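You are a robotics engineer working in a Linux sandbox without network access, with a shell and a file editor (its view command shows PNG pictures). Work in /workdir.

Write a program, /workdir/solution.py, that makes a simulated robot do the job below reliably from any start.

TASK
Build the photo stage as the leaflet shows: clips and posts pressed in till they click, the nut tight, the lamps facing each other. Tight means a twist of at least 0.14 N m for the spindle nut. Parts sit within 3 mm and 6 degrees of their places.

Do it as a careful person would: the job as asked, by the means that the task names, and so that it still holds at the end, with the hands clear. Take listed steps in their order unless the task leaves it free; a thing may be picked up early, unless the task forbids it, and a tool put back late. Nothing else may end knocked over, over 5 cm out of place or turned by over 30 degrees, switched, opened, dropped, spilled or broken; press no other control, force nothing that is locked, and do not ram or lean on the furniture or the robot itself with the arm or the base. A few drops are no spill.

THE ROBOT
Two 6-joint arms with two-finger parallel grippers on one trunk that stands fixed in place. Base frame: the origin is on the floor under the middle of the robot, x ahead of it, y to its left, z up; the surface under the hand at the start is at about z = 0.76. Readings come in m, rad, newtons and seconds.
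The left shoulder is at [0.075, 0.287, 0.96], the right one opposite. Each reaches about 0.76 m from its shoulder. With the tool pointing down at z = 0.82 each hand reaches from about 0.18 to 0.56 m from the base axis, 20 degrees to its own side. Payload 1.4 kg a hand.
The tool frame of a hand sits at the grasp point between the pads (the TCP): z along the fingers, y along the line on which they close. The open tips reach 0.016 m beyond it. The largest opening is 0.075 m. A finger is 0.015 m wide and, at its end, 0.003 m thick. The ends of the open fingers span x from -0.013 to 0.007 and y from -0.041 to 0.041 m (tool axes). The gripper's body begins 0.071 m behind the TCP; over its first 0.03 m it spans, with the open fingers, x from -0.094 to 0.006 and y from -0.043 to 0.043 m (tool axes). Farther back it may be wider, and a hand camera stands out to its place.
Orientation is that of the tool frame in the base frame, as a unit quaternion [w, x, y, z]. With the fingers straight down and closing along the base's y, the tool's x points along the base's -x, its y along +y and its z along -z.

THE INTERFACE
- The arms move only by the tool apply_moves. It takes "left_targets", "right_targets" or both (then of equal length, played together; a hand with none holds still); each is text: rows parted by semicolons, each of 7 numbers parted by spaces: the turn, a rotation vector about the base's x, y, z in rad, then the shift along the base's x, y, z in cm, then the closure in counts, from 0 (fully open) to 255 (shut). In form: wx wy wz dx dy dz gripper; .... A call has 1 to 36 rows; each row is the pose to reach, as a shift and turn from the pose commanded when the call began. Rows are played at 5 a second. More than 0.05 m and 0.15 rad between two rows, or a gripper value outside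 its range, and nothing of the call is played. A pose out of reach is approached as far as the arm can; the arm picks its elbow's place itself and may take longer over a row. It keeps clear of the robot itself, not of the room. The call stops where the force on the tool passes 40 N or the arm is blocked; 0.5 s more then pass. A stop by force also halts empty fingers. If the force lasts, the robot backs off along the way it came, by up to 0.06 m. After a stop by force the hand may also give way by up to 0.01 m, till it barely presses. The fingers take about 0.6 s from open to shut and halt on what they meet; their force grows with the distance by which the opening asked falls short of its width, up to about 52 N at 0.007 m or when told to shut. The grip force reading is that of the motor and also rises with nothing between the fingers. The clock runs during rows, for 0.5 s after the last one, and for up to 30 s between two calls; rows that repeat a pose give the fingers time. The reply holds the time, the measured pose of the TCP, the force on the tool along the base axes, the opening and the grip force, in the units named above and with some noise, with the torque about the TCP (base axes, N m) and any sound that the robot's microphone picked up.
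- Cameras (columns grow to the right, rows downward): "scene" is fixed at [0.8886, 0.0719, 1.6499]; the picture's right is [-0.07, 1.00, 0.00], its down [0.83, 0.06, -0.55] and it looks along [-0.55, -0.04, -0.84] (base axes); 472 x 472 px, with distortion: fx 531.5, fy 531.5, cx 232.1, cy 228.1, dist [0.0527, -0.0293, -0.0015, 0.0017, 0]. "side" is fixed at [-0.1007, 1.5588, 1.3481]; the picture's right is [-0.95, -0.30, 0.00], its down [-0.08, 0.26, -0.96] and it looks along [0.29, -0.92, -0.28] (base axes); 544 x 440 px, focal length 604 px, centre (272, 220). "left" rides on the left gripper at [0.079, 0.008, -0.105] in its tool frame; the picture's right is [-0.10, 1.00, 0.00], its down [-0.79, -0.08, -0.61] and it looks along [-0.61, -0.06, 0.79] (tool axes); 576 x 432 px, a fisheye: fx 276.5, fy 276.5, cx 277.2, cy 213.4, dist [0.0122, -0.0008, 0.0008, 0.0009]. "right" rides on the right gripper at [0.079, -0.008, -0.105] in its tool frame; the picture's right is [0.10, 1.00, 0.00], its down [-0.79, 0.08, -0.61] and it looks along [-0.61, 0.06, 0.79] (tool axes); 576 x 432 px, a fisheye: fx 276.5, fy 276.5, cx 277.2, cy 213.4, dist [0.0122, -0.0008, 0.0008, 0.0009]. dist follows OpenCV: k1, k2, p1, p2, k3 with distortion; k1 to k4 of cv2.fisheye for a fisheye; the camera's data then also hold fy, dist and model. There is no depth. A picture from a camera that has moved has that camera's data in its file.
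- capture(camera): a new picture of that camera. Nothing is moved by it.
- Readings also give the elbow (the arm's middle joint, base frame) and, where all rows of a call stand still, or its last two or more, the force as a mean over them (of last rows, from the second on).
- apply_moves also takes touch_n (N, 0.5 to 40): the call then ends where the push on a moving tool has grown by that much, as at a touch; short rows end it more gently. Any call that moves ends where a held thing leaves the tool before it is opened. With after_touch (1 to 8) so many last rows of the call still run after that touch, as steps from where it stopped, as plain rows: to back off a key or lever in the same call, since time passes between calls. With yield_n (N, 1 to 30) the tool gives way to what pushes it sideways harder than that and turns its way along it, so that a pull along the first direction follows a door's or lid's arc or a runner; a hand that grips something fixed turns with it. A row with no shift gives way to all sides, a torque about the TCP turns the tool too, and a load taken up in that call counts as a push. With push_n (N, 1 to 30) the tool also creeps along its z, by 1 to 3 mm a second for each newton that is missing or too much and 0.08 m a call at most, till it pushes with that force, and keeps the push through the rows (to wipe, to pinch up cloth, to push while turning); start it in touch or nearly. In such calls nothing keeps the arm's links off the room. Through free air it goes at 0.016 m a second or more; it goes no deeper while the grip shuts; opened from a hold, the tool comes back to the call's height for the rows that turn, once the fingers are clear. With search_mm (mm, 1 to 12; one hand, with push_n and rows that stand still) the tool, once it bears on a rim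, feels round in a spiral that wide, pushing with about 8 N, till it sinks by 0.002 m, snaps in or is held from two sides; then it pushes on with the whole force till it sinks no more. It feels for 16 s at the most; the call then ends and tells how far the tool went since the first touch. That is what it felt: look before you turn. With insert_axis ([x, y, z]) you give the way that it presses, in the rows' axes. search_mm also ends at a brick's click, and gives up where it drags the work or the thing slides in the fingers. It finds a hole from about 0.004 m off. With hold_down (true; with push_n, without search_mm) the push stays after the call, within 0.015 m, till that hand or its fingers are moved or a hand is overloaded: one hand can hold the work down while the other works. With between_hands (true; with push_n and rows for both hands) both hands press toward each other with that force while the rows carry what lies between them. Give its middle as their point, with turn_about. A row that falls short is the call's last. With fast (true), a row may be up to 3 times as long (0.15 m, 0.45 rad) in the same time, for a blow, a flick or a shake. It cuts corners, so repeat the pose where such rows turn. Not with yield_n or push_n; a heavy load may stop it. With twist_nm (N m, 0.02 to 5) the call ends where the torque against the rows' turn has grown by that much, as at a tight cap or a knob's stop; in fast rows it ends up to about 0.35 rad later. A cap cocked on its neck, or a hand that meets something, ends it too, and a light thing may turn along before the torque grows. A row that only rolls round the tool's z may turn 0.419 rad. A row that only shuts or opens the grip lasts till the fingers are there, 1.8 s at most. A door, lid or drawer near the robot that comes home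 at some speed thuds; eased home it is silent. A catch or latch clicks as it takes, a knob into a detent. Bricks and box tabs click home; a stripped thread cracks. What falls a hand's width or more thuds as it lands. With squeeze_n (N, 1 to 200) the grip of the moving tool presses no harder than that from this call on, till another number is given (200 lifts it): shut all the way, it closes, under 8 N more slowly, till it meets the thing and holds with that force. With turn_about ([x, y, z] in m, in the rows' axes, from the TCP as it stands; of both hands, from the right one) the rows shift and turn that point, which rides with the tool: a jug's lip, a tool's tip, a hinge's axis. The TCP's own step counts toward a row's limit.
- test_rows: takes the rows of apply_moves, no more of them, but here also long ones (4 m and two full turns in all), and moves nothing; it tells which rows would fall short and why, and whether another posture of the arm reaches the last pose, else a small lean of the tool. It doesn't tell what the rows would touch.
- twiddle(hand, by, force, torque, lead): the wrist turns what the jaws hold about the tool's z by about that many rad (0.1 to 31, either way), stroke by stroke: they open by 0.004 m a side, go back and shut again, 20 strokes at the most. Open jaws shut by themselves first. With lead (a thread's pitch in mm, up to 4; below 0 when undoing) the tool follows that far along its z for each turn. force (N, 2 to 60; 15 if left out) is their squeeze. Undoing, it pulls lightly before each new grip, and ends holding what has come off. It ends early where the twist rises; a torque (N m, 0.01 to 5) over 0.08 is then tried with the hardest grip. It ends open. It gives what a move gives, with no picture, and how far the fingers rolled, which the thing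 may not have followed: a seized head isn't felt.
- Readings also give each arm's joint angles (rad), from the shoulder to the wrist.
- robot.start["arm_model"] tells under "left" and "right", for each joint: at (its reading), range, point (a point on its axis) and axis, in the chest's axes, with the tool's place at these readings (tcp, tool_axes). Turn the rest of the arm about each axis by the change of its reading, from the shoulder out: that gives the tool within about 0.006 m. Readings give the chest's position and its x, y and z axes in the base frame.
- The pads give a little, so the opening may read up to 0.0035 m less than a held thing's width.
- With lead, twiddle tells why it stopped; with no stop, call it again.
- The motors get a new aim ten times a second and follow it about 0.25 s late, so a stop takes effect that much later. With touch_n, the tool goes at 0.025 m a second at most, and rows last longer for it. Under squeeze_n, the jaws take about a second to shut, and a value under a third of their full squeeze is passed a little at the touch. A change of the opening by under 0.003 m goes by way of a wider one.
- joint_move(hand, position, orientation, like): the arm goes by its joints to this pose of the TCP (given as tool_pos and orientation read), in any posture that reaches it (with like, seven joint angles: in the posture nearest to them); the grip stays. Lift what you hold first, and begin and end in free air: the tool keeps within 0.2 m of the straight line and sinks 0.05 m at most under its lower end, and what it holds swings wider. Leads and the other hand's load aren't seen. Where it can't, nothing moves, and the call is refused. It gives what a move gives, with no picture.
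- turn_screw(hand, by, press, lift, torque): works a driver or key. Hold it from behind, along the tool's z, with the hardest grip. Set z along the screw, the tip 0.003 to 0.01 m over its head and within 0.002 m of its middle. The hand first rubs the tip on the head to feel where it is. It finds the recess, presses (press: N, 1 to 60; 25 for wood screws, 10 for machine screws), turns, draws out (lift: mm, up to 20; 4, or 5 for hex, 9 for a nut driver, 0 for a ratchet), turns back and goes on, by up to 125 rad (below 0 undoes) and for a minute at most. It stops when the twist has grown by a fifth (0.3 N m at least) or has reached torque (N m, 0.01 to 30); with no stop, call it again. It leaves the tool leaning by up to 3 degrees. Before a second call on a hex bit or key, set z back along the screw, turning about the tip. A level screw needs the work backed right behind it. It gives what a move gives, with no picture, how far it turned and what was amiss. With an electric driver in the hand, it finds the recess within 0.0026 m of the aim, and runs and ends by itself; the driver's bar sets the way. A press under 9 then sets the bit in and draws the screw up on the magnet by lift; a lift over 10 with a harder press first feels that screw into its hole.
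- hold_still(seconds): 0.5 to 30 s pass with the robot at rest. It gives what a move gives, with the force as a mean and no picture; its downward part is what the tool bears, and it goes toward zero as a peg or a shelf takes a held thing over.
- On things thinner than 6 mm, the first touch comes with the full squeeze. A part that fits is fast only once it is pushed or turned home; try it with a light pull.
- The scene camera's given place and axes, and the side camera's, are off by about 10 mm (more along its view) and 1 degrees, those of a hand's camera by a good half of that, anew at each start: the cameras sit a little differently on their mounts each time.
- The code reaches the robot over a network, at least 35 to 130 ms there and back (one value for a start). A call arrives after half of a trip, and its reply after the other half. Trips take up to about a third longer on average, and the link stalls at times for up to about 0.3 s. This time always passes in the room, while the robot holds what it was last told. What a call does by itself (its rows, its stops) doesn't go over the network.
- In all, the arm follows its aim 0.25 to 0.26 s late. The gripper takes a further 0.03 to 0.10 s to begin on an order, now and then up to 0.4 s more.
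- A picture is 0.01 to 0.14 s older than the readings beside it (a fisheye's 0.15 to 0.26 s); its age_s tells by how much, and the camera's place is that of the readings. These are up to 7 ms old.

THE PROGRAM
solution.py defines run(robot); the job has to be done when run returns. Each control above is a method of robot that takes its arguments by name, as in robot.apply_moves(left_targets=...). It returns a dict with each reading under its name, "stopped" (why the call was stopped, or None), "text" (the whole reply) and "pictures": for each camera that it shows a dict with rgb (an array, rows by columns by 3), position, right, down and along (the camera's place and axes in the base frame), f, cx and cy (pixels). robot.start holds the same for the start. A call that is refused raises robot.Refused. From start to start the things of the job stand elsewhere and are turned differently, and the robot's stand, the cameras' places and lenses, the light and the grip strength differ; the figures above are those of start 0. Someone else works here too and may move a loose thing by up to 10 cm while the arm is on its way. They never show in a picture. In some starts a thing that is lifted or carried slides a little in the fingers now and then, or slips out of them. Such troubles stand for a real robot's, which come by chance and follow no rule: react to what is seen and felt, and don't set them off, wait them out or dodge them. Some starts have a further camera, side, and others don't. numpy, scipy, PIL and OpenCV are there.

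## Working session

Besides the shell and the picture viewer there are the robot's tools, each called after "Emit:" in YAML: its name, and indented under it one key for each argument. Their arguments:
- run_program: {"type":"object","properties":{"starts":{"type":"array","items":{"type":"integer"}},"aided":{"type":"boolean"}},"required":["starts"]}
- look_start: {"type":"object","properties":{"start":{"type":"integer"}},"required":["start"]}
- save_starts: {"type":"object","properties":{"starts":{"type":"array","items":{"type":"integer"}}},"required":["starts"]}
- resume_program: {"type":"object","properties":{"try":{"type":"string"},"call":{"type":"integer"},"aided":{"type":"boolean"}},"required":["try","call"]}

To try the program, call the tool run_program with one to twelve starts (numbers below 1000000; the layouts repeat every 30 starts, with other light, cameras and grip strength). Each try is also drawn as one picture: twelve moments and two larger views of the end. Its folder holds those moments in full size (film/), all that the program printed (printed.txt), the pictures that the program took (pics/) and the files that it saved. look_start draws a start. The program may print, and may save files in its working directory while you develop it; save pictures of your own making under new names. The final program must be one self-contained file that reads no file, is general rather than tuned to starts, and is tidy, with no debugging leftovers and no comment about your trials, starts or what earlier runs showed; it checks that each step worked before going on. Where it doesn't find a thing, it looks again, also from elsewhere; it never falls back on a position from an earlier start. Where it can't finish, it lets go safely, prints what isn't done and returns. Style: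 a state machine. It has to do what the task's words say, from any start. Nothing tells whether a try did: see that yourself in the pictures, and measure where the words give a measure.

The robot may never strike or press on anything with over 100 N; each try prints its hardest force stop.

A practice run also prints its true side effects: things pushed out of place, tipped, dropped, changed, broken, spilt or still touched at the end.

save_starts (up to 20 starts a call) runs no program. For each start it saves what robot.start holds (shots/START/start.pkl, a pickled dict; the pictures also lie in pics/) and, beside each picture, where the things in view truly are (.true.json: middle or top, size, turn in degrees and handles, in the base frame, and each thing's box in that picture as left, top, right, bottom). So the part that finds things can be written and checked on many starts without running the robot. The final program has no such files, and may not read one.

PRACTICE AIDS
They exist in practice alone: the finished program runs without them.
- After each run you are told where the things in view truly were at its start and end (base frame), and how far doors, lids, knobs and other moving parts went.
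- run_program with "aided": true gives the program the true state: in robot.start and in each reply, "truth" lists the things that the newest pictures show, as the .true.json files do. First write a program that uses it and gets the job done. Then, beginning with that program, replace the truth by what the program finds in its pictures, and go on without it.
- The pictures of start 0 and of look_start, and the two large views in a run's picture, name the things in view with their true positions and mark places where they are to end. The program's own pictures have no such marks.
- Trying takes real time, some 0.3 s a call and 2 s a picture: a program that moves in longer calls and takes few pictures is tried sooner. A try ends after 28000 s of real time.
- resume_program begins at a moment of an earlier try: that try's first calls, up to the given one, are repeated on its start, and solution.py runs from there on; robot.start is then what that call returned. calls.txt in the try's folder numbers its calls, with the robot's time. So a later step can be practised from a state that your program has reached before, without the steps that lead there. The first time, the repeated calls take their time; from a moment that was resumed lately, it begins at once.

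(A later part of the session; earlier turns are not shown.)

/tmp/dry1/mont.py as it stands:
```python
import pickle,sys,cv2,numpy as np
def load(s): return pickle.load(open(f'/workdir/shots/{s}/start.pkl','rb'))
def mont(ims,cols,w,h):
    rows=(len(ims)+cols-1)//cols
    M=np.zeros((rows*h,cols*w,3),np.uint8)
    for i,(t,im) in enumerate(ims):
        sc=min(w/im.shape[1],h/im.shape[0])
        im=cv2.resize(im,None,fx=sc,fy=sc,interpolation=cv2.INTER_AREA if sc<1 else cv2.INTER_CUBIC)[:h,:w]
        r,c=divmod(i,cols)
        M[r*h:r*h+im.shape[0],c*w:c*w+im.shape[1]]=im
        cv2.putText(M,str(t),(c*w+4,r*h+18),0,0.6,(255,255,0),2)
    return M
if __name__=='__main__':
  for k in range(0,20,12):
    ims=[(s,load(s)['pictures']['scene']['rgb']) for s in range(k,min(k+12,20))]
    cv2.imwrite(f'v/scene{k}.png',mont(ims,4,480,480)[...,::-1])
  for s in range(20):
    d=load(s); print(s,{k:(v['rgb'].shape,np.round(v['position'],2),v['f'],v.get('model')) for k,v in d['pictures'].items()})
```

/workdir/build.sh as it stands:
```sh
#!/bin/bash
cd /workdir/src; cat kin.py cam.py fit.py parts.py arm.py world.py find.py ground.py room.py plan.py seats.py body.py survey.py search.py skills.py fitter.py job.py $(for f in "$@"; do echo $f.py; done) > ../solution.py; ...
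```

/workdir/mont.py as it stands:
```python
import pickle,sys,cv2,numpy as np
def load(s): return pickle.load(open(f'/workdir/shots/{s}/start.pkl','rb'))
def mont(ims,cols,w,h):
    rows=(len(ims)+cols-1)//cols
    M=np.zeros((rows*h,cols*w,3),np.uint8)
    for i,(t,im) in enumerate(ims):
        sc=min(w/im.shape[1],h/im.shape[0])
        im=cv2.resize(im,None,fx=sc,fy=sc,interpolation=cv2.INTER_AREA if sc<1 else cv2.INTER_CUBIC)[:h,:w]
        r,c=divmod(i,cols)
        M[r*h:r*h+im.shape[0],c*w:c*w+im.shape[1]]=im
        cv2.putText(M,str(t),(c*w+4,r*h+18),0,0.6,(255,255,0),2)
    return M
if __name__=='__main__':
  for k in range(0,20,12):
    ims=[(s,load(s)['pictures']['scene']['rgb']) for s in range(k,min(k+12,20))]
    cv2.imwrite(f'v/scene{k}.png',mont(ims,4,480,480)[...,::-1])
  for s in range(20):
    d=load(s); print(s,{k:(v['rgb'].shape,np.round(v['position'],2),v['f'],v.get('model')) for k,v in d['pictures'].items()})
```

```bash
cd /workdir; ls -d runs/01[2-5]_* | sed 's/runs.//' | tr '\n' ' '; ./build.sh rec; grep -c "STOP_AFTER=None" solution.py; (timeout 560 python fake.py 8 > /tmp/f8.out 2>&1 &); timeout 560 python fake.py 23 > /tmp/f23.out 2>&1; sleep 5; tail -5 /tmp/f8.out /tmp/f23.out | cut -c1-400
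```

```text
012_start0 012_start2 012_start22 012_start3 012_start4 012_start5 013_start24 014_start11 014_start12 014_start13 014_start16 014_start19 014_start21 014_start24 014_start26 014_start29 014_start8 015_start10 015_start13 015_start15 015_start19 015_start20 015_start23 015_start27 015_start28 015_start6 015_start7 1
tail: option used in invalid context -- 5
```

```bash
cd /workdir; sleep 45; for n in 8 23; do tail -n 5 /tmp/f$n.out | cut -c1-500; tail -n 2 /tmp/f$n/trace.txt | cut -c1-200; done; pgrep -af fake.py
```

```text
bearing ring 191; platter 250; spindle nut 614; plinth 661; left clip 847; right clip 944; left post 1006; right post 1059; left lamp 1126; right lamp 1197; orange filter 1256; blue filter 1325; backdrop 1382; undone [] calls 809 t 1404 wall 184
robot time 1404 pictures 103 cpu 184
bearing ring 0.0; platter 0.0; spindle nut 0.0; plinth 0.0; left clip 0.0; right clip 0.0; left post 0.0; right post 0.0; left lamp 0.0; right lamp 0.0; orange filter 0.0; blue filter 0.0; backdrop 0.0; 
809 1404 [808] park (left) -> None 
809 1404 [809] park (right) -> None 
bearing ring 218; platter 288; spindle nut 648; plinth 706; left clip 792; right clip 842; left post 896; right post 945; left lamp 1042; right lamp 1123; orange filter 1185; blue filter 1236; backdrop 1299; undone [] calls 756 t 1319 wall 177
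robot time 1319 pictures 97 cpu 177
bearing ring 0.0; platter 0.0; spindle nut 0.0; plinth 0.0; left clip 0.0; right clip 0.0; left post 0.0; right post 0.0; left lamp 0.0; right lamp 0.0; orange filter 0.0; blue filter 0.0; backdrop 0.0; 
756 1319 [755] park (left) -> None 
756 1319 [756] park (right) -> None 
```

```bash
cd /workdir; rm -rf src_bak6; cp -r src src_bak6; df -h /workdir | tail -n 1
```

```text
/dev/vda        252G  2.3G   79G   3% /
```

Emit:
run_program:
  starts: [31,39,44,47,48,55,35,52,54,56]
  aided: true

```text
start 31: the program ran to its end; ended at 1581 s after 837 calls; force stops 0; side effects: none; picture: runs/017_start31/film.png
truly, at the start (base frame, m): stage base middle [0.492, 0.15, 0.795], turned -90.0 degrees; bearing ring middle [0.561, 0.36, 0.771], turned -34.0 degrees; white platter middle [0.291, 0.374, 0.774], turned -166.0 degrees; red plinth middle [0.266, 0.088, 0.782], turned 24.0 degrees; green backdrop middle [0.487, 0.443, 0.826], turned 0.0 degrees; lamp head middle [0.263, -0.041, 0.783], turned 124.0 degrees; orange filter middle [0.467, -0.111, 0.791], turned -90.0 degrees; lamp head middle [0.329, -0.149, 0.784], turned 89.0 degrees; blue filter middle [0.467, -0.047, 0.791], turned -90.0 degrees; spindle nut middle [0.264, 0.151, 0.77], turned -98.0 degrees; yellow card clip middle [0.585, -0.102, 0.783], turned -172.0 degrees; yellow card clip middle [0.544, -0.136, 0.788], turned -90.0 degrees; lamp post middle [0.544, -0.022, 0.811], turned -90.0 degrees; lamp post middle [0.544, -0.058, 0.811], turned -90.0 degrees; grey kit board middle [0.432, 0.15, 0.771], turned -90.0 degrees; left slotted screw middle [0.581, -0.462, 0.777], turned -84.0 degrees
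truly, at the end (base frame, m): stage base middle [0.492, 0.15, 0.795], turned -90.0 degrees; white platter middle [0.48, 0.15, 0.806], turned -34.0 degrees; red plinth middle [0.479, 0.15, 0.819], turned 174.0 degrees; green backdrop middle [0.558, 0.15, 0.854], turned -90.0 degrees; lamp head middle [0.447, 0.25, 0.866], turned -90.0 degrees; orange filter middle [0.448, 0.236, 0.877], turned -90.0 degrees; lamp head middle [0.447, 0.05, 0.866], turned 91.0 degrees; blue filter middle [0.447, 0.063, 0.877], turned -90.0 degrees; spindle nut middle [0.48, 0.15, 0.822], turned 17.0 degrees; yellow card clip middle [0.558, 0.206, 0.794], turned -90.0 degrees; yellow card clip middle [0.558, 0.094, 0.794], turned -91.0 degrees; lamp post middle [0.447, 0.25, 0.818], turned 43.0 degrees; lamp post middle [0.447, 0.05, 0.818], turned -106.0 degrees; left slotted screw middle [0.581, -0.462, 0.777], turned -84.0 degrees; right slotted screw middle [0.584, -0.486, 0.777], turned -84.0 degrees; screw test block middle [0.58, -0.45, 0.77], turned -84.0 degrees
truly, parts that move: calliper slide slides from 0 (shut) to 100 (open) mm: -0 at the start, -0 to -0 on the way, -0 at the end
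bearing ring 239; platter 311; spindle nut 729; plinth 782; left clip 909; right clip 975; left post 1043; right post 1100; left lamp 1186; right lamp 1258; orange filter 1344; blue filter 1424; backdrop 1550; undone [] calls 837 t 1581 wall 3216

start 39: the program ran to its end; ended at 1953 s after 1047 calls; force stops 0; side effects: none; picture: runs/017_start39/film.png
truly, at the start (base frame, m): stage base middle [0.442, 0.15, 0.795], turned -90.0 degrees; bearing ring middle [0.525, 0.361, 0.771], turned 87.0 degrees; white platter middle [0.242, 0.38, 0.774], turned 12.0 degrees; red plinth middle [0.234, 0.156, 0.782], turned 107.0 degrees; green backdrop middle [0.437, 0.443, 0.826], turned 0.0 degrees; lamp head middle [0.296, -0.005, 0.784], turned 25.0 degrees; orange filter middle [0.417, -0.111, 0.791], turned -90.0 degrees; lamp head middle [0.356, -0.169, 0.784], turned -57.0 degrees; blue filter middle [0.417, -0.047, 0.791], turned -90.0 degrees; spindle nut middle [0.228, 0.055, 0.772], turned -72.0 degrees; yellow card clip middle [0.534, -0.029, 0.783], turned -68.0 degrees; yellow card clip middle [0.603, 0.14, 0.78], turned -171.0 degrees; lamp post middle [0.494, -0.022, 0.811], turned -90.0 degrees; lamp post middle [0.494, -0.058, 0.811], turned -90.0 degrees; grey kit board middle [0.382, 0.15, 0.771], turned -90.0 degrees; screw test block middle [0.53, -0.45, 0.77], turned -84.0 degrees
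truly, at the end (base frame, m): stage base middle [0.442, 0.15, 0.795], turned -90.0 degrees; bearing ring middle [0.43, 0.15, 0.793], turned -105.0 degrees; white platter middle [0.43, 0.15, 0.806], turned 47.0 degrees; red plinth middle [0.43, 0.151, 0.819], turned 147.0 degrees; green backdrop middle [0.508, 0.15, 0.854], turned -90.0 degrees; lamp head middle [0.397, 0.25, 0.866], turned -88.0 degrees; orange filter middle [0.397, 0.236, 0.877], turned -88.0 degrees; lamp head middle [0.397, 0.05, 0.866], turned 89.0 degrees; blue filter middle [0.396, 0.064, 0.877], turned -92.0 degrees; spindle nut middle [0.43, 0.15, 0.821], turned -23.0 degrees; yellow card clip middle [0.508, 0.206, 0.794], turned 90.0 degrees; yellow card clip middle [0.508, 0.094, 0.794], turned 90.0 degrees; lamp post middle [0.397, 0.25, 0.818], turned -48.0 degrees; lamp post middle [0.397, 0.05, 0.818], turned -75.0 degrees; screw test block middle [0.53, -0.45, 0.77], turned -84.0 degrees; vernier calliper middle [0.469, 0.602, 0.763], turned -90.0 degrees
truly, parts that move: calliper slide slides from 0 (shut) to 100 (open) mm: -0 at the start, -0 to -0 on the way, -0 at the end
bearing ring 243; platter 312; spindle nut 780; plinth 834; left clip 953; right clip 1318; left post 1430; right post 1505; left lamp 1574; right lamp 1641; orange filter 1731; blue filter 1814; backdrop 1897; backdrop 1948; undone [] calls 1047 t 1953 wall 3814

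start 44: the program ran to its end; ended at 1595 s after 864 calls; force stops 0; side effects: none; picture: runs/017_start44/film.png
truly, at the start (base frame, m): stage base middle [0.442, 0.05, 0.795], turned -90.0 degrees; bearing ring middle [0.513, 0.271, 0.771], turned 126.0 degrees; white platter middle [0.252, 0.297, 0.774], turned 144.0 degrees; red plinth middle [0.206, 0.025, 0.78], turned 101.0 degrees; green backdrop middle [0.437, 0.343, 0.826], turned 0.0 degrees; lamp head middle [0.26, -0.074, 0.784], turned 2.0 degrees; orange filter middle [0.417, -0.211, 0.791], turned -90.0 degrees; lamp head middle [0.246, -0.226, 0.784], turned -13.0 degrees; blue filter middle [0.417, -0.147, 0.791], turned -90.0 degrees; spindle nut middle [0.289, 0.065, 0.772], turned 91.0 degrees; yellow card clip middle [0.563, -0.109, 0.777], turned -86.0 degrees; yellow card clip middle [0.586, -0.201, 0.777], turned -176.0 degrees; lamp post middle [0.494, -0.122, 0.811], turned -90.0 degrees; lamp post middle [0.494, -0.158, 0.811], turned -90.0 degrees; grey kit board middle [0.382, 0.05, 0.771], turned -90.0 degrees; magnetic bit handle middle [0.544, -0.435, 0.771], turned 1.0 degrees
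truly, at the end (base frame, m): stage base middle [0.442, 0.05, 0.795], turned -90.0 degrees; bearing ring middle [0.43, 0.051, 0.793], turned 50.0 degrees; white platter middle [0.43, 0.051, 0.806], turned 94.0 degrees; red plinth middle [0.429, 0.051, 0.819], turned -179.0 degrees; green backdrop middle [0.508, 0.05, 0.854], turned -90.0 degrees; lamp head middle [0.397, 0.15, 0.866], turned -90.0 degrees; orange filter middle [0.396, 0.138, 0.877], turned -90.0 degrees; lamp head middle [0.397, -0.05, 0.866], turned 89.0 degrees; blue filter middle [0.396, -0.036, 0.877], turned -91.0 degrees; spindle nut middle [0.43, 0.05, 0.821], turned 80.0 degrees; yellow card clip middle [0.508, 0.106, 0.794], turned -89.0 degrees; yellow card clip middle [0.508, -0.006, 0.794], turned -90.0 degrees; lamp post middle [0.397, -0.05, 0.818], turned -77.0 degrees; lamp post middle [0.397, 0.15, 0.818], turned -105.0 degrees; vernier calliper middle [0.469, 0.502, 0.763], turned -90.0 degrees; calliper slide middle [0.481, 0.549, 0.764], slid to -0.0 (shut 0.0, open 0.1)
truly, parts that move: calliper slide slides from 0 (shut) to 100 (open) mm: -0 at the start, -0 to -0 on the way, -0 at the end
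bearing ring 241; platter: the platter is not where it was
platter 347; spindle nut 764; plinth 819; left clip 909; right clip 1010; left post 1090; right post 1150; left lamp 1228; right lamp 1301; orange filter 1381; blue filter 1467; backdrop 1564; undone [] calls 864 t 1595 wall 3333

start 47: the program ran to its end; ended at 2463 s after 1261 calls; force stops 0; side effects: none; picture: runs/017_start47/film.png
truly, at the start (base frame, m): stage base middle [0.492, 0.1, 0.795], turned -90.0 degrees; bearing ring middle [0.619, 0.269, 0.765], turned 4.0 degrees; white platter middle [0.387, 0.305, 0.774], turned -90.0 degrees; red plinth middle [0.406, -0.219, 0.782], turned 130.0 degrees; green backdrop middle [0.487, 0.393, 0.826], turned 0.0 degrees; lamp head middle [0.348, 0.203, 0.784], turned -19.0 degrees; orange filter middle [0.467, -0.16, 0.791], turned -90.0 degrees; lamp head middle [0.274, 0.075, 0.784], turned -163.0 degrees; blue filter middle [0.467, -0.096, 0.791], turned -90.0 degrees; spindle nut middle [0.301, -0.133, 0.772], turned -89.0 degrees; yellow card clip middle [0.625, -0.07, 0.777], turned -163.0 degrees; yellow card clip middle [0.506, -0.173, 0.784], turned -180.0 degrees; lamp post middle [0.544, -0.072, 0.811], turned -90.0 degrees; lamp post middle [0.544, -0.108, 0.811], turned -90.0 degrees; grey kit board middle [0.432, 0.1, 0.771], turned -90.0 degrees; cross screwdriver middle [0.604, -0.285, 0.771], turned 3.0 degrees
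truly, at the end (base frame, m): stage base middle [0.492, 0.1, 0.795], turned -90.0 degrees; bearing ring middle [0.48, 0.1, 0.793], turned -102.0 degrees; white platter middle [0.48, 0.1, 0.806], turned 164.0 degrees; red plinth middle [0.479, 0.099, 0.819], turned 98.0 degrees; green backdrop middle [0.558, 0.099, 0.854], turned -90.0 degrees; lamp head middle [0.447, 0.0, 0.866], turned 90.0 degrees; orange filter middle [0.447, 0.187, 0.877], turned -90.0 degrees; lamp head middle [0.447, 0.2, 0.866], turned -90.0 degrees; blue filter middle [0.502, -0.085, 0.798], turned -92.0 degrees; spindle nut middle [0.48, 0.1, 0.821], turned -88.0 degrees; yellow card clip middle [0.558, 0.156, 0.794], turned 90.0 degrees; yellow card clip middle [0.558, 0.044, 0.794], turned -89.0 degrees; lamp post middle [0.447, 0.2, 0.818], turned -150.0 degrees; lamp post middle [0.447, 0.0, 0.818], turned -13.0 degrees; vernier calliper middle [0.519, 0.552, 0.763], turned -90.0 degrees; calliper slide middle [0.531, 0.599, 0.764], slid to -0.0 (shut 0.0, open 0.1)
truly, parts that move: calliper slide slides from 0 (shut) to 100 (open) mm: -0 at the start, -0 to -0 on the way, -0 at the end
bearing ring 284; platter 358; spindle nut 760; plinth 845; left clip 966; right clip: the clip is not where it was
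right clip: the left hand did not get the clip
right clip 1218; left post 1291; right post 1348; left lamp 1418; right lamp 1540; orange filter 1608; blue filter: the blue has left the right hand
blue filter: no way to bring the blue filter to its place
blue filter: the blue is not where it was
blue filter: the blue is not where it was
blue filter: the right hand did not get the blue
blue filter: no way to bring the blue filter to its place
blue filter: the blue is not to be found
blue filter: the blue is not where it was
blue filter: the blue is not to be found
SKIPPED blue filter
backdrop 2448; undone ['blue filter'] calls 1261 t 2462 wall 4734

start 48: the program ran to its end; ended at 1791 s after 943 calls; force stops 0; side effects: none; picture: runs/017_start48/film.png
truly, at the start (base frame, m): stage base middle [0.492, 0.05, 0.795], turned -90.0 degrees; bearing ring middle [0.595, 0.219, 0.77], turned -143.0 degrees; white platter middle [0.317, 0.184, 0.774], turned 88.0 degrees; red plinth middle [0.308, 0.014, 0.782], turned 3.0 degrees; green backdrop middle [0.487, 0.343, 0.826], turned 0.0 degrees; lamp head middle [0.251, -0.162, 0.778], turned 173.0 degrees; orange filter middle [0.467, -0.211, 0.791], turned -90.0 degrees; lamp head middle [0.361, -0.311, 0.778], turned -38.0 degrees; blue filter middle [0.467, -0.147, 0.791], turned -90.0 degrees; spindle nut middle [0.312, 0.087, 0.772], turned -27.0 degrees; yellow card clip middle [0.635, -0.222, 0.77], turned -85.0 degrees; yellow card clip middle [0.632, -0.121, 0.77], turned 79.0 degrees; lamp post middle [0.544, -0.122, 0.811], turned -90.0 degrees; lamp post middle [0.544, -0.158, 0.811], turned -90.0 degrees; grey kit board middle [0.432, 0.05, 0.771], turned -90.0 degrees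; magnetic bit handle middle [0.594, -0.435, 0.771], turned 1.0 degrees
truly, at the end (base frame, m): stage base middle [0.492, 0.05, 0.795], turned -90.0 degrees; bearing ring middle [0.48, 0.05, 0.793], turned -120.0 degrees; white platter middle [0.48, 0.051, 0.806], turned 84.0 degrees; red plinth middle [0.48, 0.052, 0.819], turned -6.0 degrees; green backdrop middle [0.558, 0.05, 0.854], turned -90.0 degrees; lamp head middle [0.447, 0.15, 0.866], turned -91.0 degrees; orange filter middle [0.447, 0.137, 0.877], turned -91.0 degrees; lamp head middle [0.447, -0.05, 0.866], turned 90.0 degrees; blue filter middle [0.446, -0.037, 0.877], turned -90.0 degrees; spindle nut middle [0.48, 0.05, 0.821], turned 107.0 degrees; yellow card clip middle [0.558, 0.106, 0.794], turned -91.0 degrees; yellow card clip middle [0.558, -0.006, 0.794], turned 89.0 degrees; lamp post middle [0.447, -0.05, 0.818], turned 14.0 degrees; lamp post middle [0.447, 0.15, 0.818], turned -104.0 degrees; vernier calliper middle [0.519, 0.502, 0.763], turned -90.0 degrees; magnetic bit handle middle [0.594, -0.435, 0.771], turned 1.0 degrees
truly, parts that move: calliper slide slides from 0 (shut) to 100 (open) mm: -0 at the start, -0 to -0 on the way, -0 at the end
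bearing ring 253; platter 329; spindle nut 732; plinth 796; left clip 966; right clip: the left hand did not get the clip
right clip: the left hand did not get the clip
right clip 1168; left post 1238; right post 1293; left lamp 1406; right lamp 1474; orange filter 1551; blue filter 1621; backdrop 1759; undone [] calls 943 t 1791 wall 3779

start 55: the program ran to its end; ended at 1649 s after 815 calls; force stops 0; side effects: none; picture: runs/017_start55/film.png
truly, at the start (base frame, m): stage base middle [0.442, 0.2, 0.795], turned -90.0 degrees; bearing ring middle [0.565, 0.425, 0.768], turned 36.0 degrees; white platter middle [0.252, 0.44, 0.774], turned 100.0 degrees; red plinth middle [0.389, -0.144, 0.78], turned -31.0 degrees; green backdrop middle [0.437, 0.493, 0.826], turned 0.0 degrees; lamp head middle [0.216, -0.001, 0.783], turned -29.0 degrees; orange filter middle [0.417, -0.061, 0.791], turned -90.0 degrees; lamp head middle [0.248, -0.125, 0.783], turned 77.0 degrees; blue filter middle [0.417, 0.003, 0.791], turned -90.0 degrees; spindle nut middle [0.211, 0.206, 0.769], turned 3.0 degrees; yellow card clip middle [0.494, -0.046, 0.788], turned -90.0 degrees; yellow card clip middle [0.59, 0.095, 0.777], turned -20.0 degrees; lamp post middle [0.494, 0.028, 0.811], turned -90.0 degrees; lamp post middle [0.494, -0.008, 0.811], turned -90.0 degrees; grey kit board middle [0.382, 0.2, 0.771], turned -90.0 degrees; cross screwdriver middle [0.554, -0.185, 0.771], turned 3.0 degrees
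truly, at the end (base frame, m): stage base middle [0.442, 0.2, 0.795], turned -90.0 degrees; bearing ring middle [0.43, 0.201, 0.793], turned -40.0 degrees; white platter middle [0.43, 0.201, 0.806], turned 85.0 degrees; red plinth middle [0.431, 0.201, 0.819], turned 19.0 degrees; green backdrop middle [0.437, 0.491, 0.826], turned 0.0 degrees; lamp head middle [0.397, 0.301, 0.866], turned -90.0 degrees; orange filter middle [0.397, 0.288, 0.877], turned -90.0 degrees; lamp head middle [0.397, 0.101, 0.866], turned 90.0 degrees; blue filter middle [0.397, 0.114, 0.877], turned -90.0 degrees; spindle nut middle [0.43, 0.2, 0.821], turned 63.0 degrees; yellow card clip middle [0.494, -0.046, 0.788], turned -90.0 degrees; yellow card clip middle [0.508, 0.144, 0.794], turned -90.0 degrees; lamp post middle [0.398, 0.301, 0.818], turned -59.0 degrees; lamp post middle [0.397, 0.101, 0.818], turned -76.0 degrees; screw test block middle [0.53, -0.4, 0.77], turned -84.0 degrees; vernier calliper middle [0.469, 0.652, 0.763], turned -90.0 degrees
truly, parts that move: calliper slide slides from 0 (shut) to 100 (open) mm: -0 at the start, -0 to -0 on the way, -0 at the end
bearing ring 257; platter 316; spindle nut 741; plinth 809; left clip: the clip is not where it was
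left clip: the clip is not where it was
left clip: the clip is not where it was
left clip: the clip is not where it was
left clip: the clip is not where it was
left clip: the clip is not where it was
left clip: the clip is not where it was
left clip: the clip is not where it was
left clip: the clip is not where it was
SKIPPED left clip
SKIPPED backdrop
right clip 1183; left post 1259; right post 1328; left lamp 1407; right lamp 1482; orange filter 1556; blue filter 1634; undone ['left clip', 'backdrop'] calls 815 t 1649 wall 3230

start 35: the program ran to its end; ended at 1665 s after 851 calls; force stops 0; side effects: none; picture: runs/017_start35/film.png
truly, at the start (base frame, m): stage base middle [0.442, 0.05, 0.795], turned -90.0 degrees; bearing ring middle [0.436, 0.215, 0.771], turned -14.0 degrees; white platter middle [0.252, 0.305, 0.774], turned -168.0 degrees; red plinth middle [0.317, -0.12, 0.782], turned -25.0 degrees; green backdrop middle [0.437, 0.343, 0.826], turned 0.0 degrees; lamp head middle [0.229, -0.244, 0.784], turned -4.0 degrees; orange filter middle [0.417, -0.211, 0.791], turned -90.0 degrees; lamp head middle [0.292, 0.018, 0.784], turned 128.0 degrees; blue filter middle [0.417, -0.147, 0.791], turned -90.0 degrees; spindle nut middle [0.265, 0.159, 0.772], turned -118.0 degrees; yellow card clip middle [0.586, -0.093, 0.777], turned 1.0 degrees; yellow card clip middle [0.463, -0.09, 0.776], turned -55.0 degrees; lamp post middle [0.494, -0.122, 0.811], turned -90.0 degrees; lamp post middle [0.494, -0.158, 0.811], turned -90.0 degrees; vernier calliper middle [0.469, 0.502, 0.763], turned -90.0 degrees; calliper slide middle [0.481, 0.549, 0.764], slid to -0.0 (shut 0.0, open 0.1)
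truly, at the end (base frame, m): stage base middle [0.442, 0.05, 0.795], turned -90.0 degrees; bearing ring middle [0.429, 0.05, 0.793], turned -106.0 degrees; white platter middle [0.43, 0.051, 0.806], turned 20.0 degrees; red plinth middle [0.43, 0.051, 0.819], turned 152.0 degrees; green backdrop middle [0.508, 0.051, 0.854], turned -90.0 degrees; lamp head middle [0.397, -0.05, 0.866], turned 90.0 degrees; orange filter middle [0.398, 0.137, 0.877], turned -89.0 degrees; lamp head middle [0.397, 0.15, 0.866], turned -89.0 degrees; blue filter middle [0.396, -0.037, 0.877], turned -90.0 degrees; spindle nut middle [0.43, 0.05, 0.821], turned 14.0 degrees; yellow card clip middle [0.508, -0.006, 0.794], turned 90.0 degrees; yellow card clip middle [0.508, 0.106, 0.794], turned 90.0 degrees; lamp post middle [0.397, -0.05, 0.818], turned 16.0 degrees; lamp post middle [0.397, 0.15, 0.818], turned -151.0 degrees; vernier calliper middle [0.469, 0.502, 0.763], turned -90.0 degrees; magnetic bit handle middle [0.544, -0.435, 0.771], turned 1.0 degrees
truly, parts that move: calliper slide slides from 0 (shut) to 100 (open) mm: -0 at the start, -0 to -0 on the way, -0 at the end
bearing ring 235; platter 303; spindle nut 734; plinth 795; left clip 973; right clip 1060; left post 1147; right post 1208; left lamp 1278; right lamp 1352; orange filter 1446; blue filter 1526; backdrop 1631; undone [] calls 851 t 1665 wall 3274

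start 52: the program ran to its end; ended at 1839 s after 980 calls; force stops 0; side effects: none; picture: runs/017_start52/film.png
truly, at the start (base frame, m): stage base middle [0.532, 0.072, 0.795], turned -91.0 degrees; bearing ring middle [0.541, 0.257, 0.771], turned -110.0 degrees; white platter middle [0.353, 0.236, 0.774], turned -5.0 degrees; red plinth middle [0.431, -0.169, 0.782], turned 82.0 degrees; green backdrop middle [0.537, 0.343, 0.826], turned 0.0 degrees; lamp head middle [0.362, -0.092, 0.784], turned -25.0 degrees; orange filter middle [0.517, -0.211, 0.791], turned -90.0 degrees; lamp head middle [0.454, -0.291, 0.781], turned -137.0 degrees; blue filter middle [0.517, -0.147, 0.791], turned -90.0 degrees; spindle nut middle [0.343, -0.157, 0.772], turned -24.0 degrees; yellow card clip middle [0.657, -0.239, 0.777], turned 91.0 degrees; yellow card clip middle [0.666, -0.005, 0.777], turned 163.0 degrees; lamp post middle [0.594, -0.122, 0.811], turned -90.0 degrees; lamp post middle [0.594, -0.158, 0.811], turned -90.0 degrees; grey kit board middle [0.482, 0.05, 0.771], turned -90.0 degrees
truly, at the end (base frame, m): stage base middle [0.532, 0.072, 0.795], turned -91.0 degrees; bearing ring middle [0.52, 0.072, 0.793], turned -141.0 degrees; white platter middle [0.519, 0.072, 0.806], turned -95.0 degrees; red plinth middle [0.519, 0.072, 0.819], turned 174.0 degrees; green backdrop middle [0.598, 0.07, 0.854], turned -91.0 degrees; lamp head middle [0.489, 0.173, 0.866], turned -92.0 degrees; orange filter middle [0.488, 0.16, 0.877], turned -92.0 degrees; lamp head middle [0.484, -0.027, 0.866], turned 89.0 degrees; blue filter middle [0.484, -0.014, 0.877], turned -91.0 degrees; spindle nut middle [0.52, 0.072, 0.821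], turned 78.0 degrees; yellow card clip middle [0.597, 0.015, 0.794], turned 89.0 degrees; yellow card clip middle [0.599, 0.127, 0.794], turned -91.0 degrees; lamp post middle [0.489, 0.173, 0.818], turned -15.0 degrees; lamp post middle [0.485, -0.027, 0.818], turned -94.0 degrees; vernier calliper middle [0.569, 0.502, 0.763], turned -90.0 degrees; calliper slide middle [0.581, 0.549, 0.764], slid to -0.0 (shut 0.0, open 0.1)
truly, parts that move: calliper slide slides from 0 (shut) to 100 (open) mm: -0 at the start, -0 to -0 on the way, -0 at the end
bearing ring 240; platter 298; spindle nut 734; plinth 809; left clip 950; right clip 1014; left post 1081; right post 1203; left lamp 1293; right lamp 1352; orange filter 1448; blue filter 1522; backdrop 1806; undone [] calls 980 t 1839 wall 3818

start 54: the program ran to its end; ended at 149 s after 71 calls; force stops 0; side effects: none; picture: runs/017_start54/film.png
truly, at the start (base frame, m): stage base middle [0.56, 0.006, 0.795], turned -135.0 degrees; bearing ring middle [0.744, 0.109, 0.771], turned -159.0 degrees; white platter middle [0.596, 0.288, 0.774], turned -133.0 degrees; red plinth middle [0.475, 0.146, 0.782], turned 49.0 degrees; green backdrop middle [0.764, 0.216, 0.826], turned -45.0 degrees; lamp head middle [0.378, 0.157, 0.782], turned -145.0 degrees; orange filter middle [0.358, -0.161, 0.791], turned -135.0 degrees; lamp head middle [0.243, -0.132, 0.784], turned -146.0 degrees; blue filter middle [0.403, -0.116, 0.791], turned -135.0 degrees; spindle nut middle [0.31, 0.095, 0.766], turned 75.0 degrees; yellow card clip middle [0.486, -0.235, 0.777], turned -179.0 degrees; yellow card clip middle [0.465, -0.304, 0.777], turned 79.0 degrees; lamp post middle [0.475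, -0.153, 0.811], turned -135.0 degrees; lamp post middle [0.45, -0.178, 0.811], turned -135.0 degrees; cross screwdriver middle [0.367, -0.346, 0.771], turned -42.0 degrees; grey kit board middle [0.518, 0.048, 0.771], turned -135.0 degrees
truly, at the end (base frame, m): stage base middle [0.56, 0.006, 0.795], turned -135.0 degrees; bearing ring middle [0.744, 0.109, 0.771], turned -159.0 degrees; white platter middle [0.596, 0.288, 0.774], turned -133.0 degrees; red plinth middle [0.475, 0.146, 0.782], turned 49.0 degrees; green backdrop middle [0.764, 0.216, 0.826], turned -45.0 degrees; lamp head middle [0.378, 0.157, 0.782], turned -145.0 degrees; orange filter middle [0.358, -0.161, 0.791], turned -135.0 degrees; lamp head middle [0.243, -0.132, 0.784], turned -146.0 degrees; blue filter middle [0.403, -0.116, 0.791], turned -135.0 degrees; spindle nut middle [0.31, 0.095, 0.766], turned 75.0 degrees; yellow card clip middle [0.486, -0.235, 0.777], turned -179.0 degrees; yellow card clip middle [0.465, -0.304, 0.777], turned 79.0 degrees; lamp post middle [0.475, -0.153, 0.811], turned -135.0 degrees; lamp post middle [0.45, -0.178, 0.811], turned -135.0 degrees; grey kit board middle [0.518, 0.048, 0.771], turned -135.0 degrees; left cross screw middle [0.221, -0.453, 0.777], turned -129.0 degrees
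looking round: the left hand has met something on its way
ceback (most recent call last):
  File "solution.py", line 3267, in run
    try: state=state()
               ~~~~~^^
  File "solution.py", line 2955, in surveying
    self.find_board(views)
    ~~~~~~~~~~~~~~~^^^^^^^
  File "solution.py", line 3181, in g
    try: r=f(self,*a,**k)
           ~^^^^^^^^^^^^^
  File "solution.py", line 2214, in find_board
    for point, yaw, _ in ground.peaks(ground.racks(), 2, 0.04):
                                      ~~~~~~~~~~~~^^
  File "solution.py", line 1249, in racks
    field, at = self.tinted('wood', 0.019), self.stencil(0.36)
                ~~~~~~~~~~~^^^^^^^^^^^^^^^
  File "solution.py", line 1207, in tinted
    return self.mean(z, lambda view, uv: view.sample(uv, tint(view, paint))).astype(np.float32)
           ^^^^^^^^^^^^^^^^^^^^^^^^^^^^^^^^^^^^^^^^^^^^^^^^^^^^^^^^^^^^^^^^^^^^^^^^
AttributeError: 'float' object has no attribute 'astype'

undone ['bearing ring', 'platter', 'spindle nut', 'plinth', 'left clip', 'right clip', 'left post', 'right post', 'left lamp', 'right lamp', 'orange filter', 'blue filter', 'backdrop'] calls 71 t 149 wall 380

start 56: the program ran to its end; ended at 1718 s after 879 calls; force stops 0; side effects: none; picture: runs/017_start56/film.png
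truly, at the start (base frame, m): stage base middle [0.492, 0.15, 0.795], turned -90.0 degrees; bearing ring middle [0.593, 0.341, 0.771], turned -123.0 degrees; white platter middle [0.387, 0.355, 0.774], turned -90.0 degrees; red plinth middle [0.257, -0.041, 0.78], turned -85.0 degrees; green backdrop middle [0.487, 0.443, 0.826], turned 0.0 degrees; lamp head middle [0.274, 0.256, 0.784], turned 70.0 degrees; orange filter middle [0.467, -0.111, 0.791], turned -90.0 degrees; lamp head middle [0.355, -0.001, 0.784], turned 74.0 degrees; blue filter middle [0.467, -0.047, 0.791], turned -90.0 degrees; spindle nut middle [0.254, 0.039, 0.766], turned -81.0 degrees; yellow card clip middle [0.631, 0.019, 0.772], turned 42.0 degrees; yellow card clip middle [0.619, -0.109, 0.777], turned -74.0 degrees; lamp post middle [0.544, -0.022, 0.811], turned -90.0 degrees; lamp post middle [0.544, -0.058, 0.811], turned -90.0 degrees; grey kit board middle [0.432, 0.15, 0.771], turned -90.0 degrees; cross screwdriver middle [0.604, -0.235, 0.771], turned 3.0 degrees
truly, at the end (base frame, m): stage base middle [0.492, 0.15, 0.795], turned -90.0 degrees; white platter middle [0.48, 0.15, 0.806], turned -179.0 degrees; red plinth middle [0.48, 0.15, 0.819], turned 34.0 degrees; green backdrop middle [0.558, 0.15, 0.854], turned -90.0 degrees; lamp head middle [0.447, 0.05, 0.866], turned 91.0 degrees; orange filter middle [0.447, 0.237, 0.877], turned -90.0 degrees; lamp head middle [0.447, 0.25, 0.866], turned -90.0 degrees; blue filter middle [0.446, 0.063, 0.877], turned -90.0 degrees; spindle nut middle [0.48, 0.15, 0.821], turned 118.0 degrees; yellow card clip middle [0.558, 0.206, 0.794], turned 90.0 degrees; yellow card clip middle [0.558, 0.094, 0.794], turned 91.0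 degrees; lamp post middle [0.447, 0.25, 0.818], turned -91.0 degrees; lamp post middle [0.447, 0.05, 0.818], turned -90.0 degrees; screw test block middle [0.58, -0.45, 0.77], turned -84.0 degrees; vernier calliper middle [0.519, 0.602, 0.763], turned -90.0 degrees; magnetic bit handle middle [0.594, -0.335, 0.771], turned 1.0 degrees
truly, parts that move: calliper slide slides from 0 (shut) to 100 (open) mm: -0 at the start, -0 to -0 on the way, -0 at the end
bearing ring 248; platter 319; spindle nut 764; plinth 824; left clip 978; right clip 1090; left post 1158; right post 1213; left lamp 1291; right lamp 1367; orange filter 1461; blue filter 1539; backdrop 1693; undone [] calls 879 t 1718 wall 3385
```

```bash
cd /workdir && wc -l src/*.py && cat src/job.py
```

```text
   171 src/arm.py
   247 src/body.py
    80 src/cam.py
    47 src/e1.py
    49 src/e2.py
   103 src/e3.py
    31 src/e4.py
    81 src/e5.py
    71 src/e6.py
    59 src/find.py
   315 src/fit.py
   378 src/fitter.py
   157 src/ground.py
   245 src/job.py
   198 src/kin.py
   164 src/parts.py
   325 src/plan.py
   135 src/rec.py
   142 src/room.py
   198 src/search.py
    33 src/seats.py
   149 src/skills.py
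    10 src/state.py
   105 src/survey.py
   172 src/world.py
  3665 total


# ---------------------------------------------------------------- the state machine

MOST_TROUBLES, MOST_MOVES = 8, 40


class Job(NutFitter):
    """Each state does one piece of the work and gives the next state; after a trouble the work goes on at "again"."""

    def __init__(self, robot):
        super().__init__(robot)
        self.steps = leaflet_steps()
        self.things = [self.world.add(step.name) for step in self.steps]
        self.step, self.plan, self.hand, self.again = None, None, None, self.calibrating
        self.uncalibrated, self.troubles, self.shaken = list(HANDS), 0, False
        self.unchecked = [step for step in self.steps if step.name in ('plinth', 'lamp', 'orange', 'blue', 'backdrop')]

    def run(self):
        state = self.starting
        while state:
            try:
                state = state()
            except (Trouble, self.robot.Refused) as trouble:
                state = self.troubled(state, trouble)
        undone = [step.title for step in self.steps if not step.done]
        print('not done: ' + ', '.join(undone) if undone else 'the photo stage is built')

    def troubled(self, state, trouble):
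        print('%s: %s' % (self.step.title if self.step else 'looking round', trouble))
        counter = self.step or self
        counter.troubles += 1
        self.shaken |= isinstance(trouble, Bumped) and self.board.found
        thing = self.step and self.step.thing
        if thing and thing.parent is None and counter.troubles % 2 == 0:
            thing.found = False
        if thing and not thing.found and not self.step.done:
            self.again = self.planning
        if thing and thing.parent in HANDS:
            self.again = self.setting_aside if counter.troubles == 4 and len(thing.kind.rests) > 1 else self.planning
        if state == self.leaving:
            return None
        if state == self.giving_up:
            return self.leaving
        return self.giving_up if counter.troubles > MOST_TROUBLES else self.retreating

    def starting(self):
        for hand in HANDS:
            self.calibrate_mount(hand)
        return self.calibrating

    def calibrating(self):
        while self.uncalibrated:
            self.calibrate(self.uncalibrated[0])
            self.uncalibrated.pop(0)
        self.review()
        return self.surveying

    def surveying(self):
        self.again = self.surveying
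        views = [view for view, _ in self.shots]
        self.find_board(views)
        self.find_all(views, scatter=0.02 * self.troubles)
        if not all(thing.found for thing in self.things):
            self.find_all(views, leniency=0.9, scatter=0.06)
        self.shots = []
        return self.choosing

    def choosing(self):
        self.step = next((step for step in self.steps if not step.done), None)
        if self.step is None:
            return self.checking
        if self.step.thing and self.step.thing.parent is self.host(self.step):
            self.hand = None
            return self.verifying
        if self.step.thing is None:
            twins = [step for step in self.steps if step.name == self.step.name]
            things = [thing for thing in self.things if thing.name == self.step.name]
            if len(twins) > 1:
                things = min(things, things[::-1], key=lambda order: sum(map(self.bother, twins, order)))
            for step, thing in zip(twins, things):
                step.thing = thing
        return self.planning

    def bother(self, step, thing):
        """What it would cost to bring one of two like parts to a seat."""
        planner = Planner(self.world, thing, self.board)
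        found = thing.found and planner.direct(planner.starts(), self.goal(step), step)
        return found[0].cost + found[1].cost if found else 20

    def planning(self):
        step, thing, self.again = self.step, self.step.thing, self.planning
        step.moves += 1
        if step.moves > MOST_MOVES:
            return self.giving_up
        if not thing.found:
            return self.seeking
        held = thing.parent in HANDS
        self.plan = Planner(self.world, thing, self.board, step.troubles).plan(
            self.goal(step), step, self.present_grasp(thing) if held else None)
        if not held:
            return self.shoving if self.plan.way == 'shove' else self.taking
        return {'seat': self.seating, 'board': self.setting_down, 'air': self.handing_over,
                'aside': self.setting_aside}[self.plan.way]

    def seeking(self):
        self.seek(self.step.thing, self.goal(self.step))
        far, _ = gap(self.world.pose(self.step.thing), self.goal(self.step))
        if far > 0.003 or self.step.fix == 'screw':
            return self.planning
        self.step.turned = nearest_turn(self.step.thing.kind, self.step.seat,
                                        inv(self.world.pose(self.host(self.step))) @ self.world.pose(self.step.thing))
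        self.world.put(self.step.thing, self.host(self.step), self.step.place, spread(0.8, 10, 0.3, 1.5))
        return self.pressing if self.step.fix == 'click' else self.verifying

    def taking(self):
        if self.grip(self.step.thing, self.plan.take):
            self.lift(self.plan.take.hand, LIFT)
        return self.planning

    def shoving(self):
        self.shove(self.step.thing, self.plan.take, self.plan.then)
        return self.planning

    def setting_down(self):
        self.put_down(self.step.thing, self.plan.then.pose)
        return self.planning

    def setting_aside(self):
        self.again = self.planning
        self.set_aside(self.step.thing)
        self.step.thing.found = False
        return self.planning

    def handing_over(self):
        self.hand_over(self.step.thing, self.plan.then)
        return self.planning

    def seating(self):
        step, self.hand = self.step, self.step.thing.parent
        step.turned = inv(self.world.pose(self.host(step))) @ self.plan.then.pose
        self.insert(step)
        self.again = {'screw': self.tightening, 'click': self.pressing, None: self.verifying}[step.fix]
        if step.fix == 'click' and self.arms[self.hand].clicked():
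            self.again = self.finishing
        self.release(step)
        return self.again

    def tightening(self):
        step = self.step
        self.hand = self.tighten(step)
        self.world.put(step.thing, self.base, step.seat, spread(0.5, 1, 0.3, 3))
        if self.examine(step, [self.look(self.hand)]) and self.height(step) > 0.004:
            raise Trouble('the nut binds before it is down')
        return self.finishing

    def pressing(self):
        step, self.again = self.step, self.pressing
        if self.press_top(step):
            return self.finishing
        if step.troubles == 0:
            raise Trouble('no click was heard')
        return self.verifying

    def verifying(self):
        step, self.again = self.step, self.verifying
        thing, hands = step.thing, [self.hand] if self.hand else []
        if not self.examine(step, map(self.look, hands)) or self.fault(step):
            self.world.loosen(thing, spread(0.5, 1, 0.2, 1))
            place = self.world.pose(thing)[:3, 3]
            if not self.examine(step, self.survey(place + self.chance.uniform(-0.07, 0.07, (2, 3)) * [1, 1, 0])):
                self.again = self.planning
                raise self.lost(thing, 'is not in its seat')
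        return {None: self.finishing, 'turn': self.turning, 'place': self.planning}[self.fault(step)]

    def turning(self):
        self.step.moves += 1
        if self.step.moves > MOST_MOVES:
            return self.giving_up
        self.hand = self.set_right(self.step)
        return self.verifying

    def finishing(self):
        """Notes a part as seated; only a lamp's turn and the backdrop's place stay as they were seen."""
        step = self.step
        if step.name not in ('lamp', 'backdrop'):
            self.world.put(step.thing, self.host(step), step.place, spread(0.4, 0.5, 0.2, 0.3))
        step.done = True
        if step.host and step.host.name == 'lamp' and self.fault(step.host):
            step.host.done, self.step = False, step.host
            return self.turning
        return self.choosing

    def checking(self):
        """A last look at the parts that sit loosely; one that is amiss is done again."""
        if not self.unchecked:
            return self.leaving
        self.again, seen = self.checking, []
        for step in self.unchecked:
            self.world.loosen(step.thing, spread(0.3, 1.0 * (step.name == 'lamp'), 0.2, 0.5))
        for view in self.survey(apply(self.base.T, [(-0.06, 0.08, 0), (-0.06, -0.08, 0)])):
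            seen += [step for step in self.unchecked if self.examine(step, [view])]
        for step in self.unchecked:
            step.done = step in seen and not self.fault(step)
        self.unchecked = []
        return self.choosing

    def retreating(self):
        """Takes the hands off what they may touch."""
        for hand, arm in self.arms.items():
            if arm.grip and not self.load(hand):
                arm.open_to(min(OPENING, arm.width + 0.012))
            if self.world.tool(hand)[2, 3] < 0.92 and Room(self.world, hand).clearance(arm.q, arm.width) < 0.025:
                self.lift(hand, LIFT)
        return self.regaining if self.shaken else self.again

    def regaining(self):
        """After a bump, looks at what a hand holds and where the base is; if that has moved, so may all else."""
        self.shaken, before = False, self.base.T
        for hand in filter(self.load, HANDS):
            self.look_at_load(self.look(hand), self.load(hand))
        self.world.loosen(self.base, spread(0, 5, 15, 0))
        self.find_base(min(HANDS, key=lambda hand: bool(self.load(hand))))
        self.shots = []
        if gap(self.base.T, before)[0] > 0.008:
            for thing in self.things:
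                thing.found &= thing.parent is not None
            self.find_all()
        return self.again

    def giving_up(self):
        for hand in HANDS:
            if self.load(hand):
                self.set_aside(self.load(hand))
        self.retreating()
        return self.leaving

    def leaving(self):
        for hand in HANDS:
            self.park(hand)
        return None


def run(robot):
    Job(robot).run()
```

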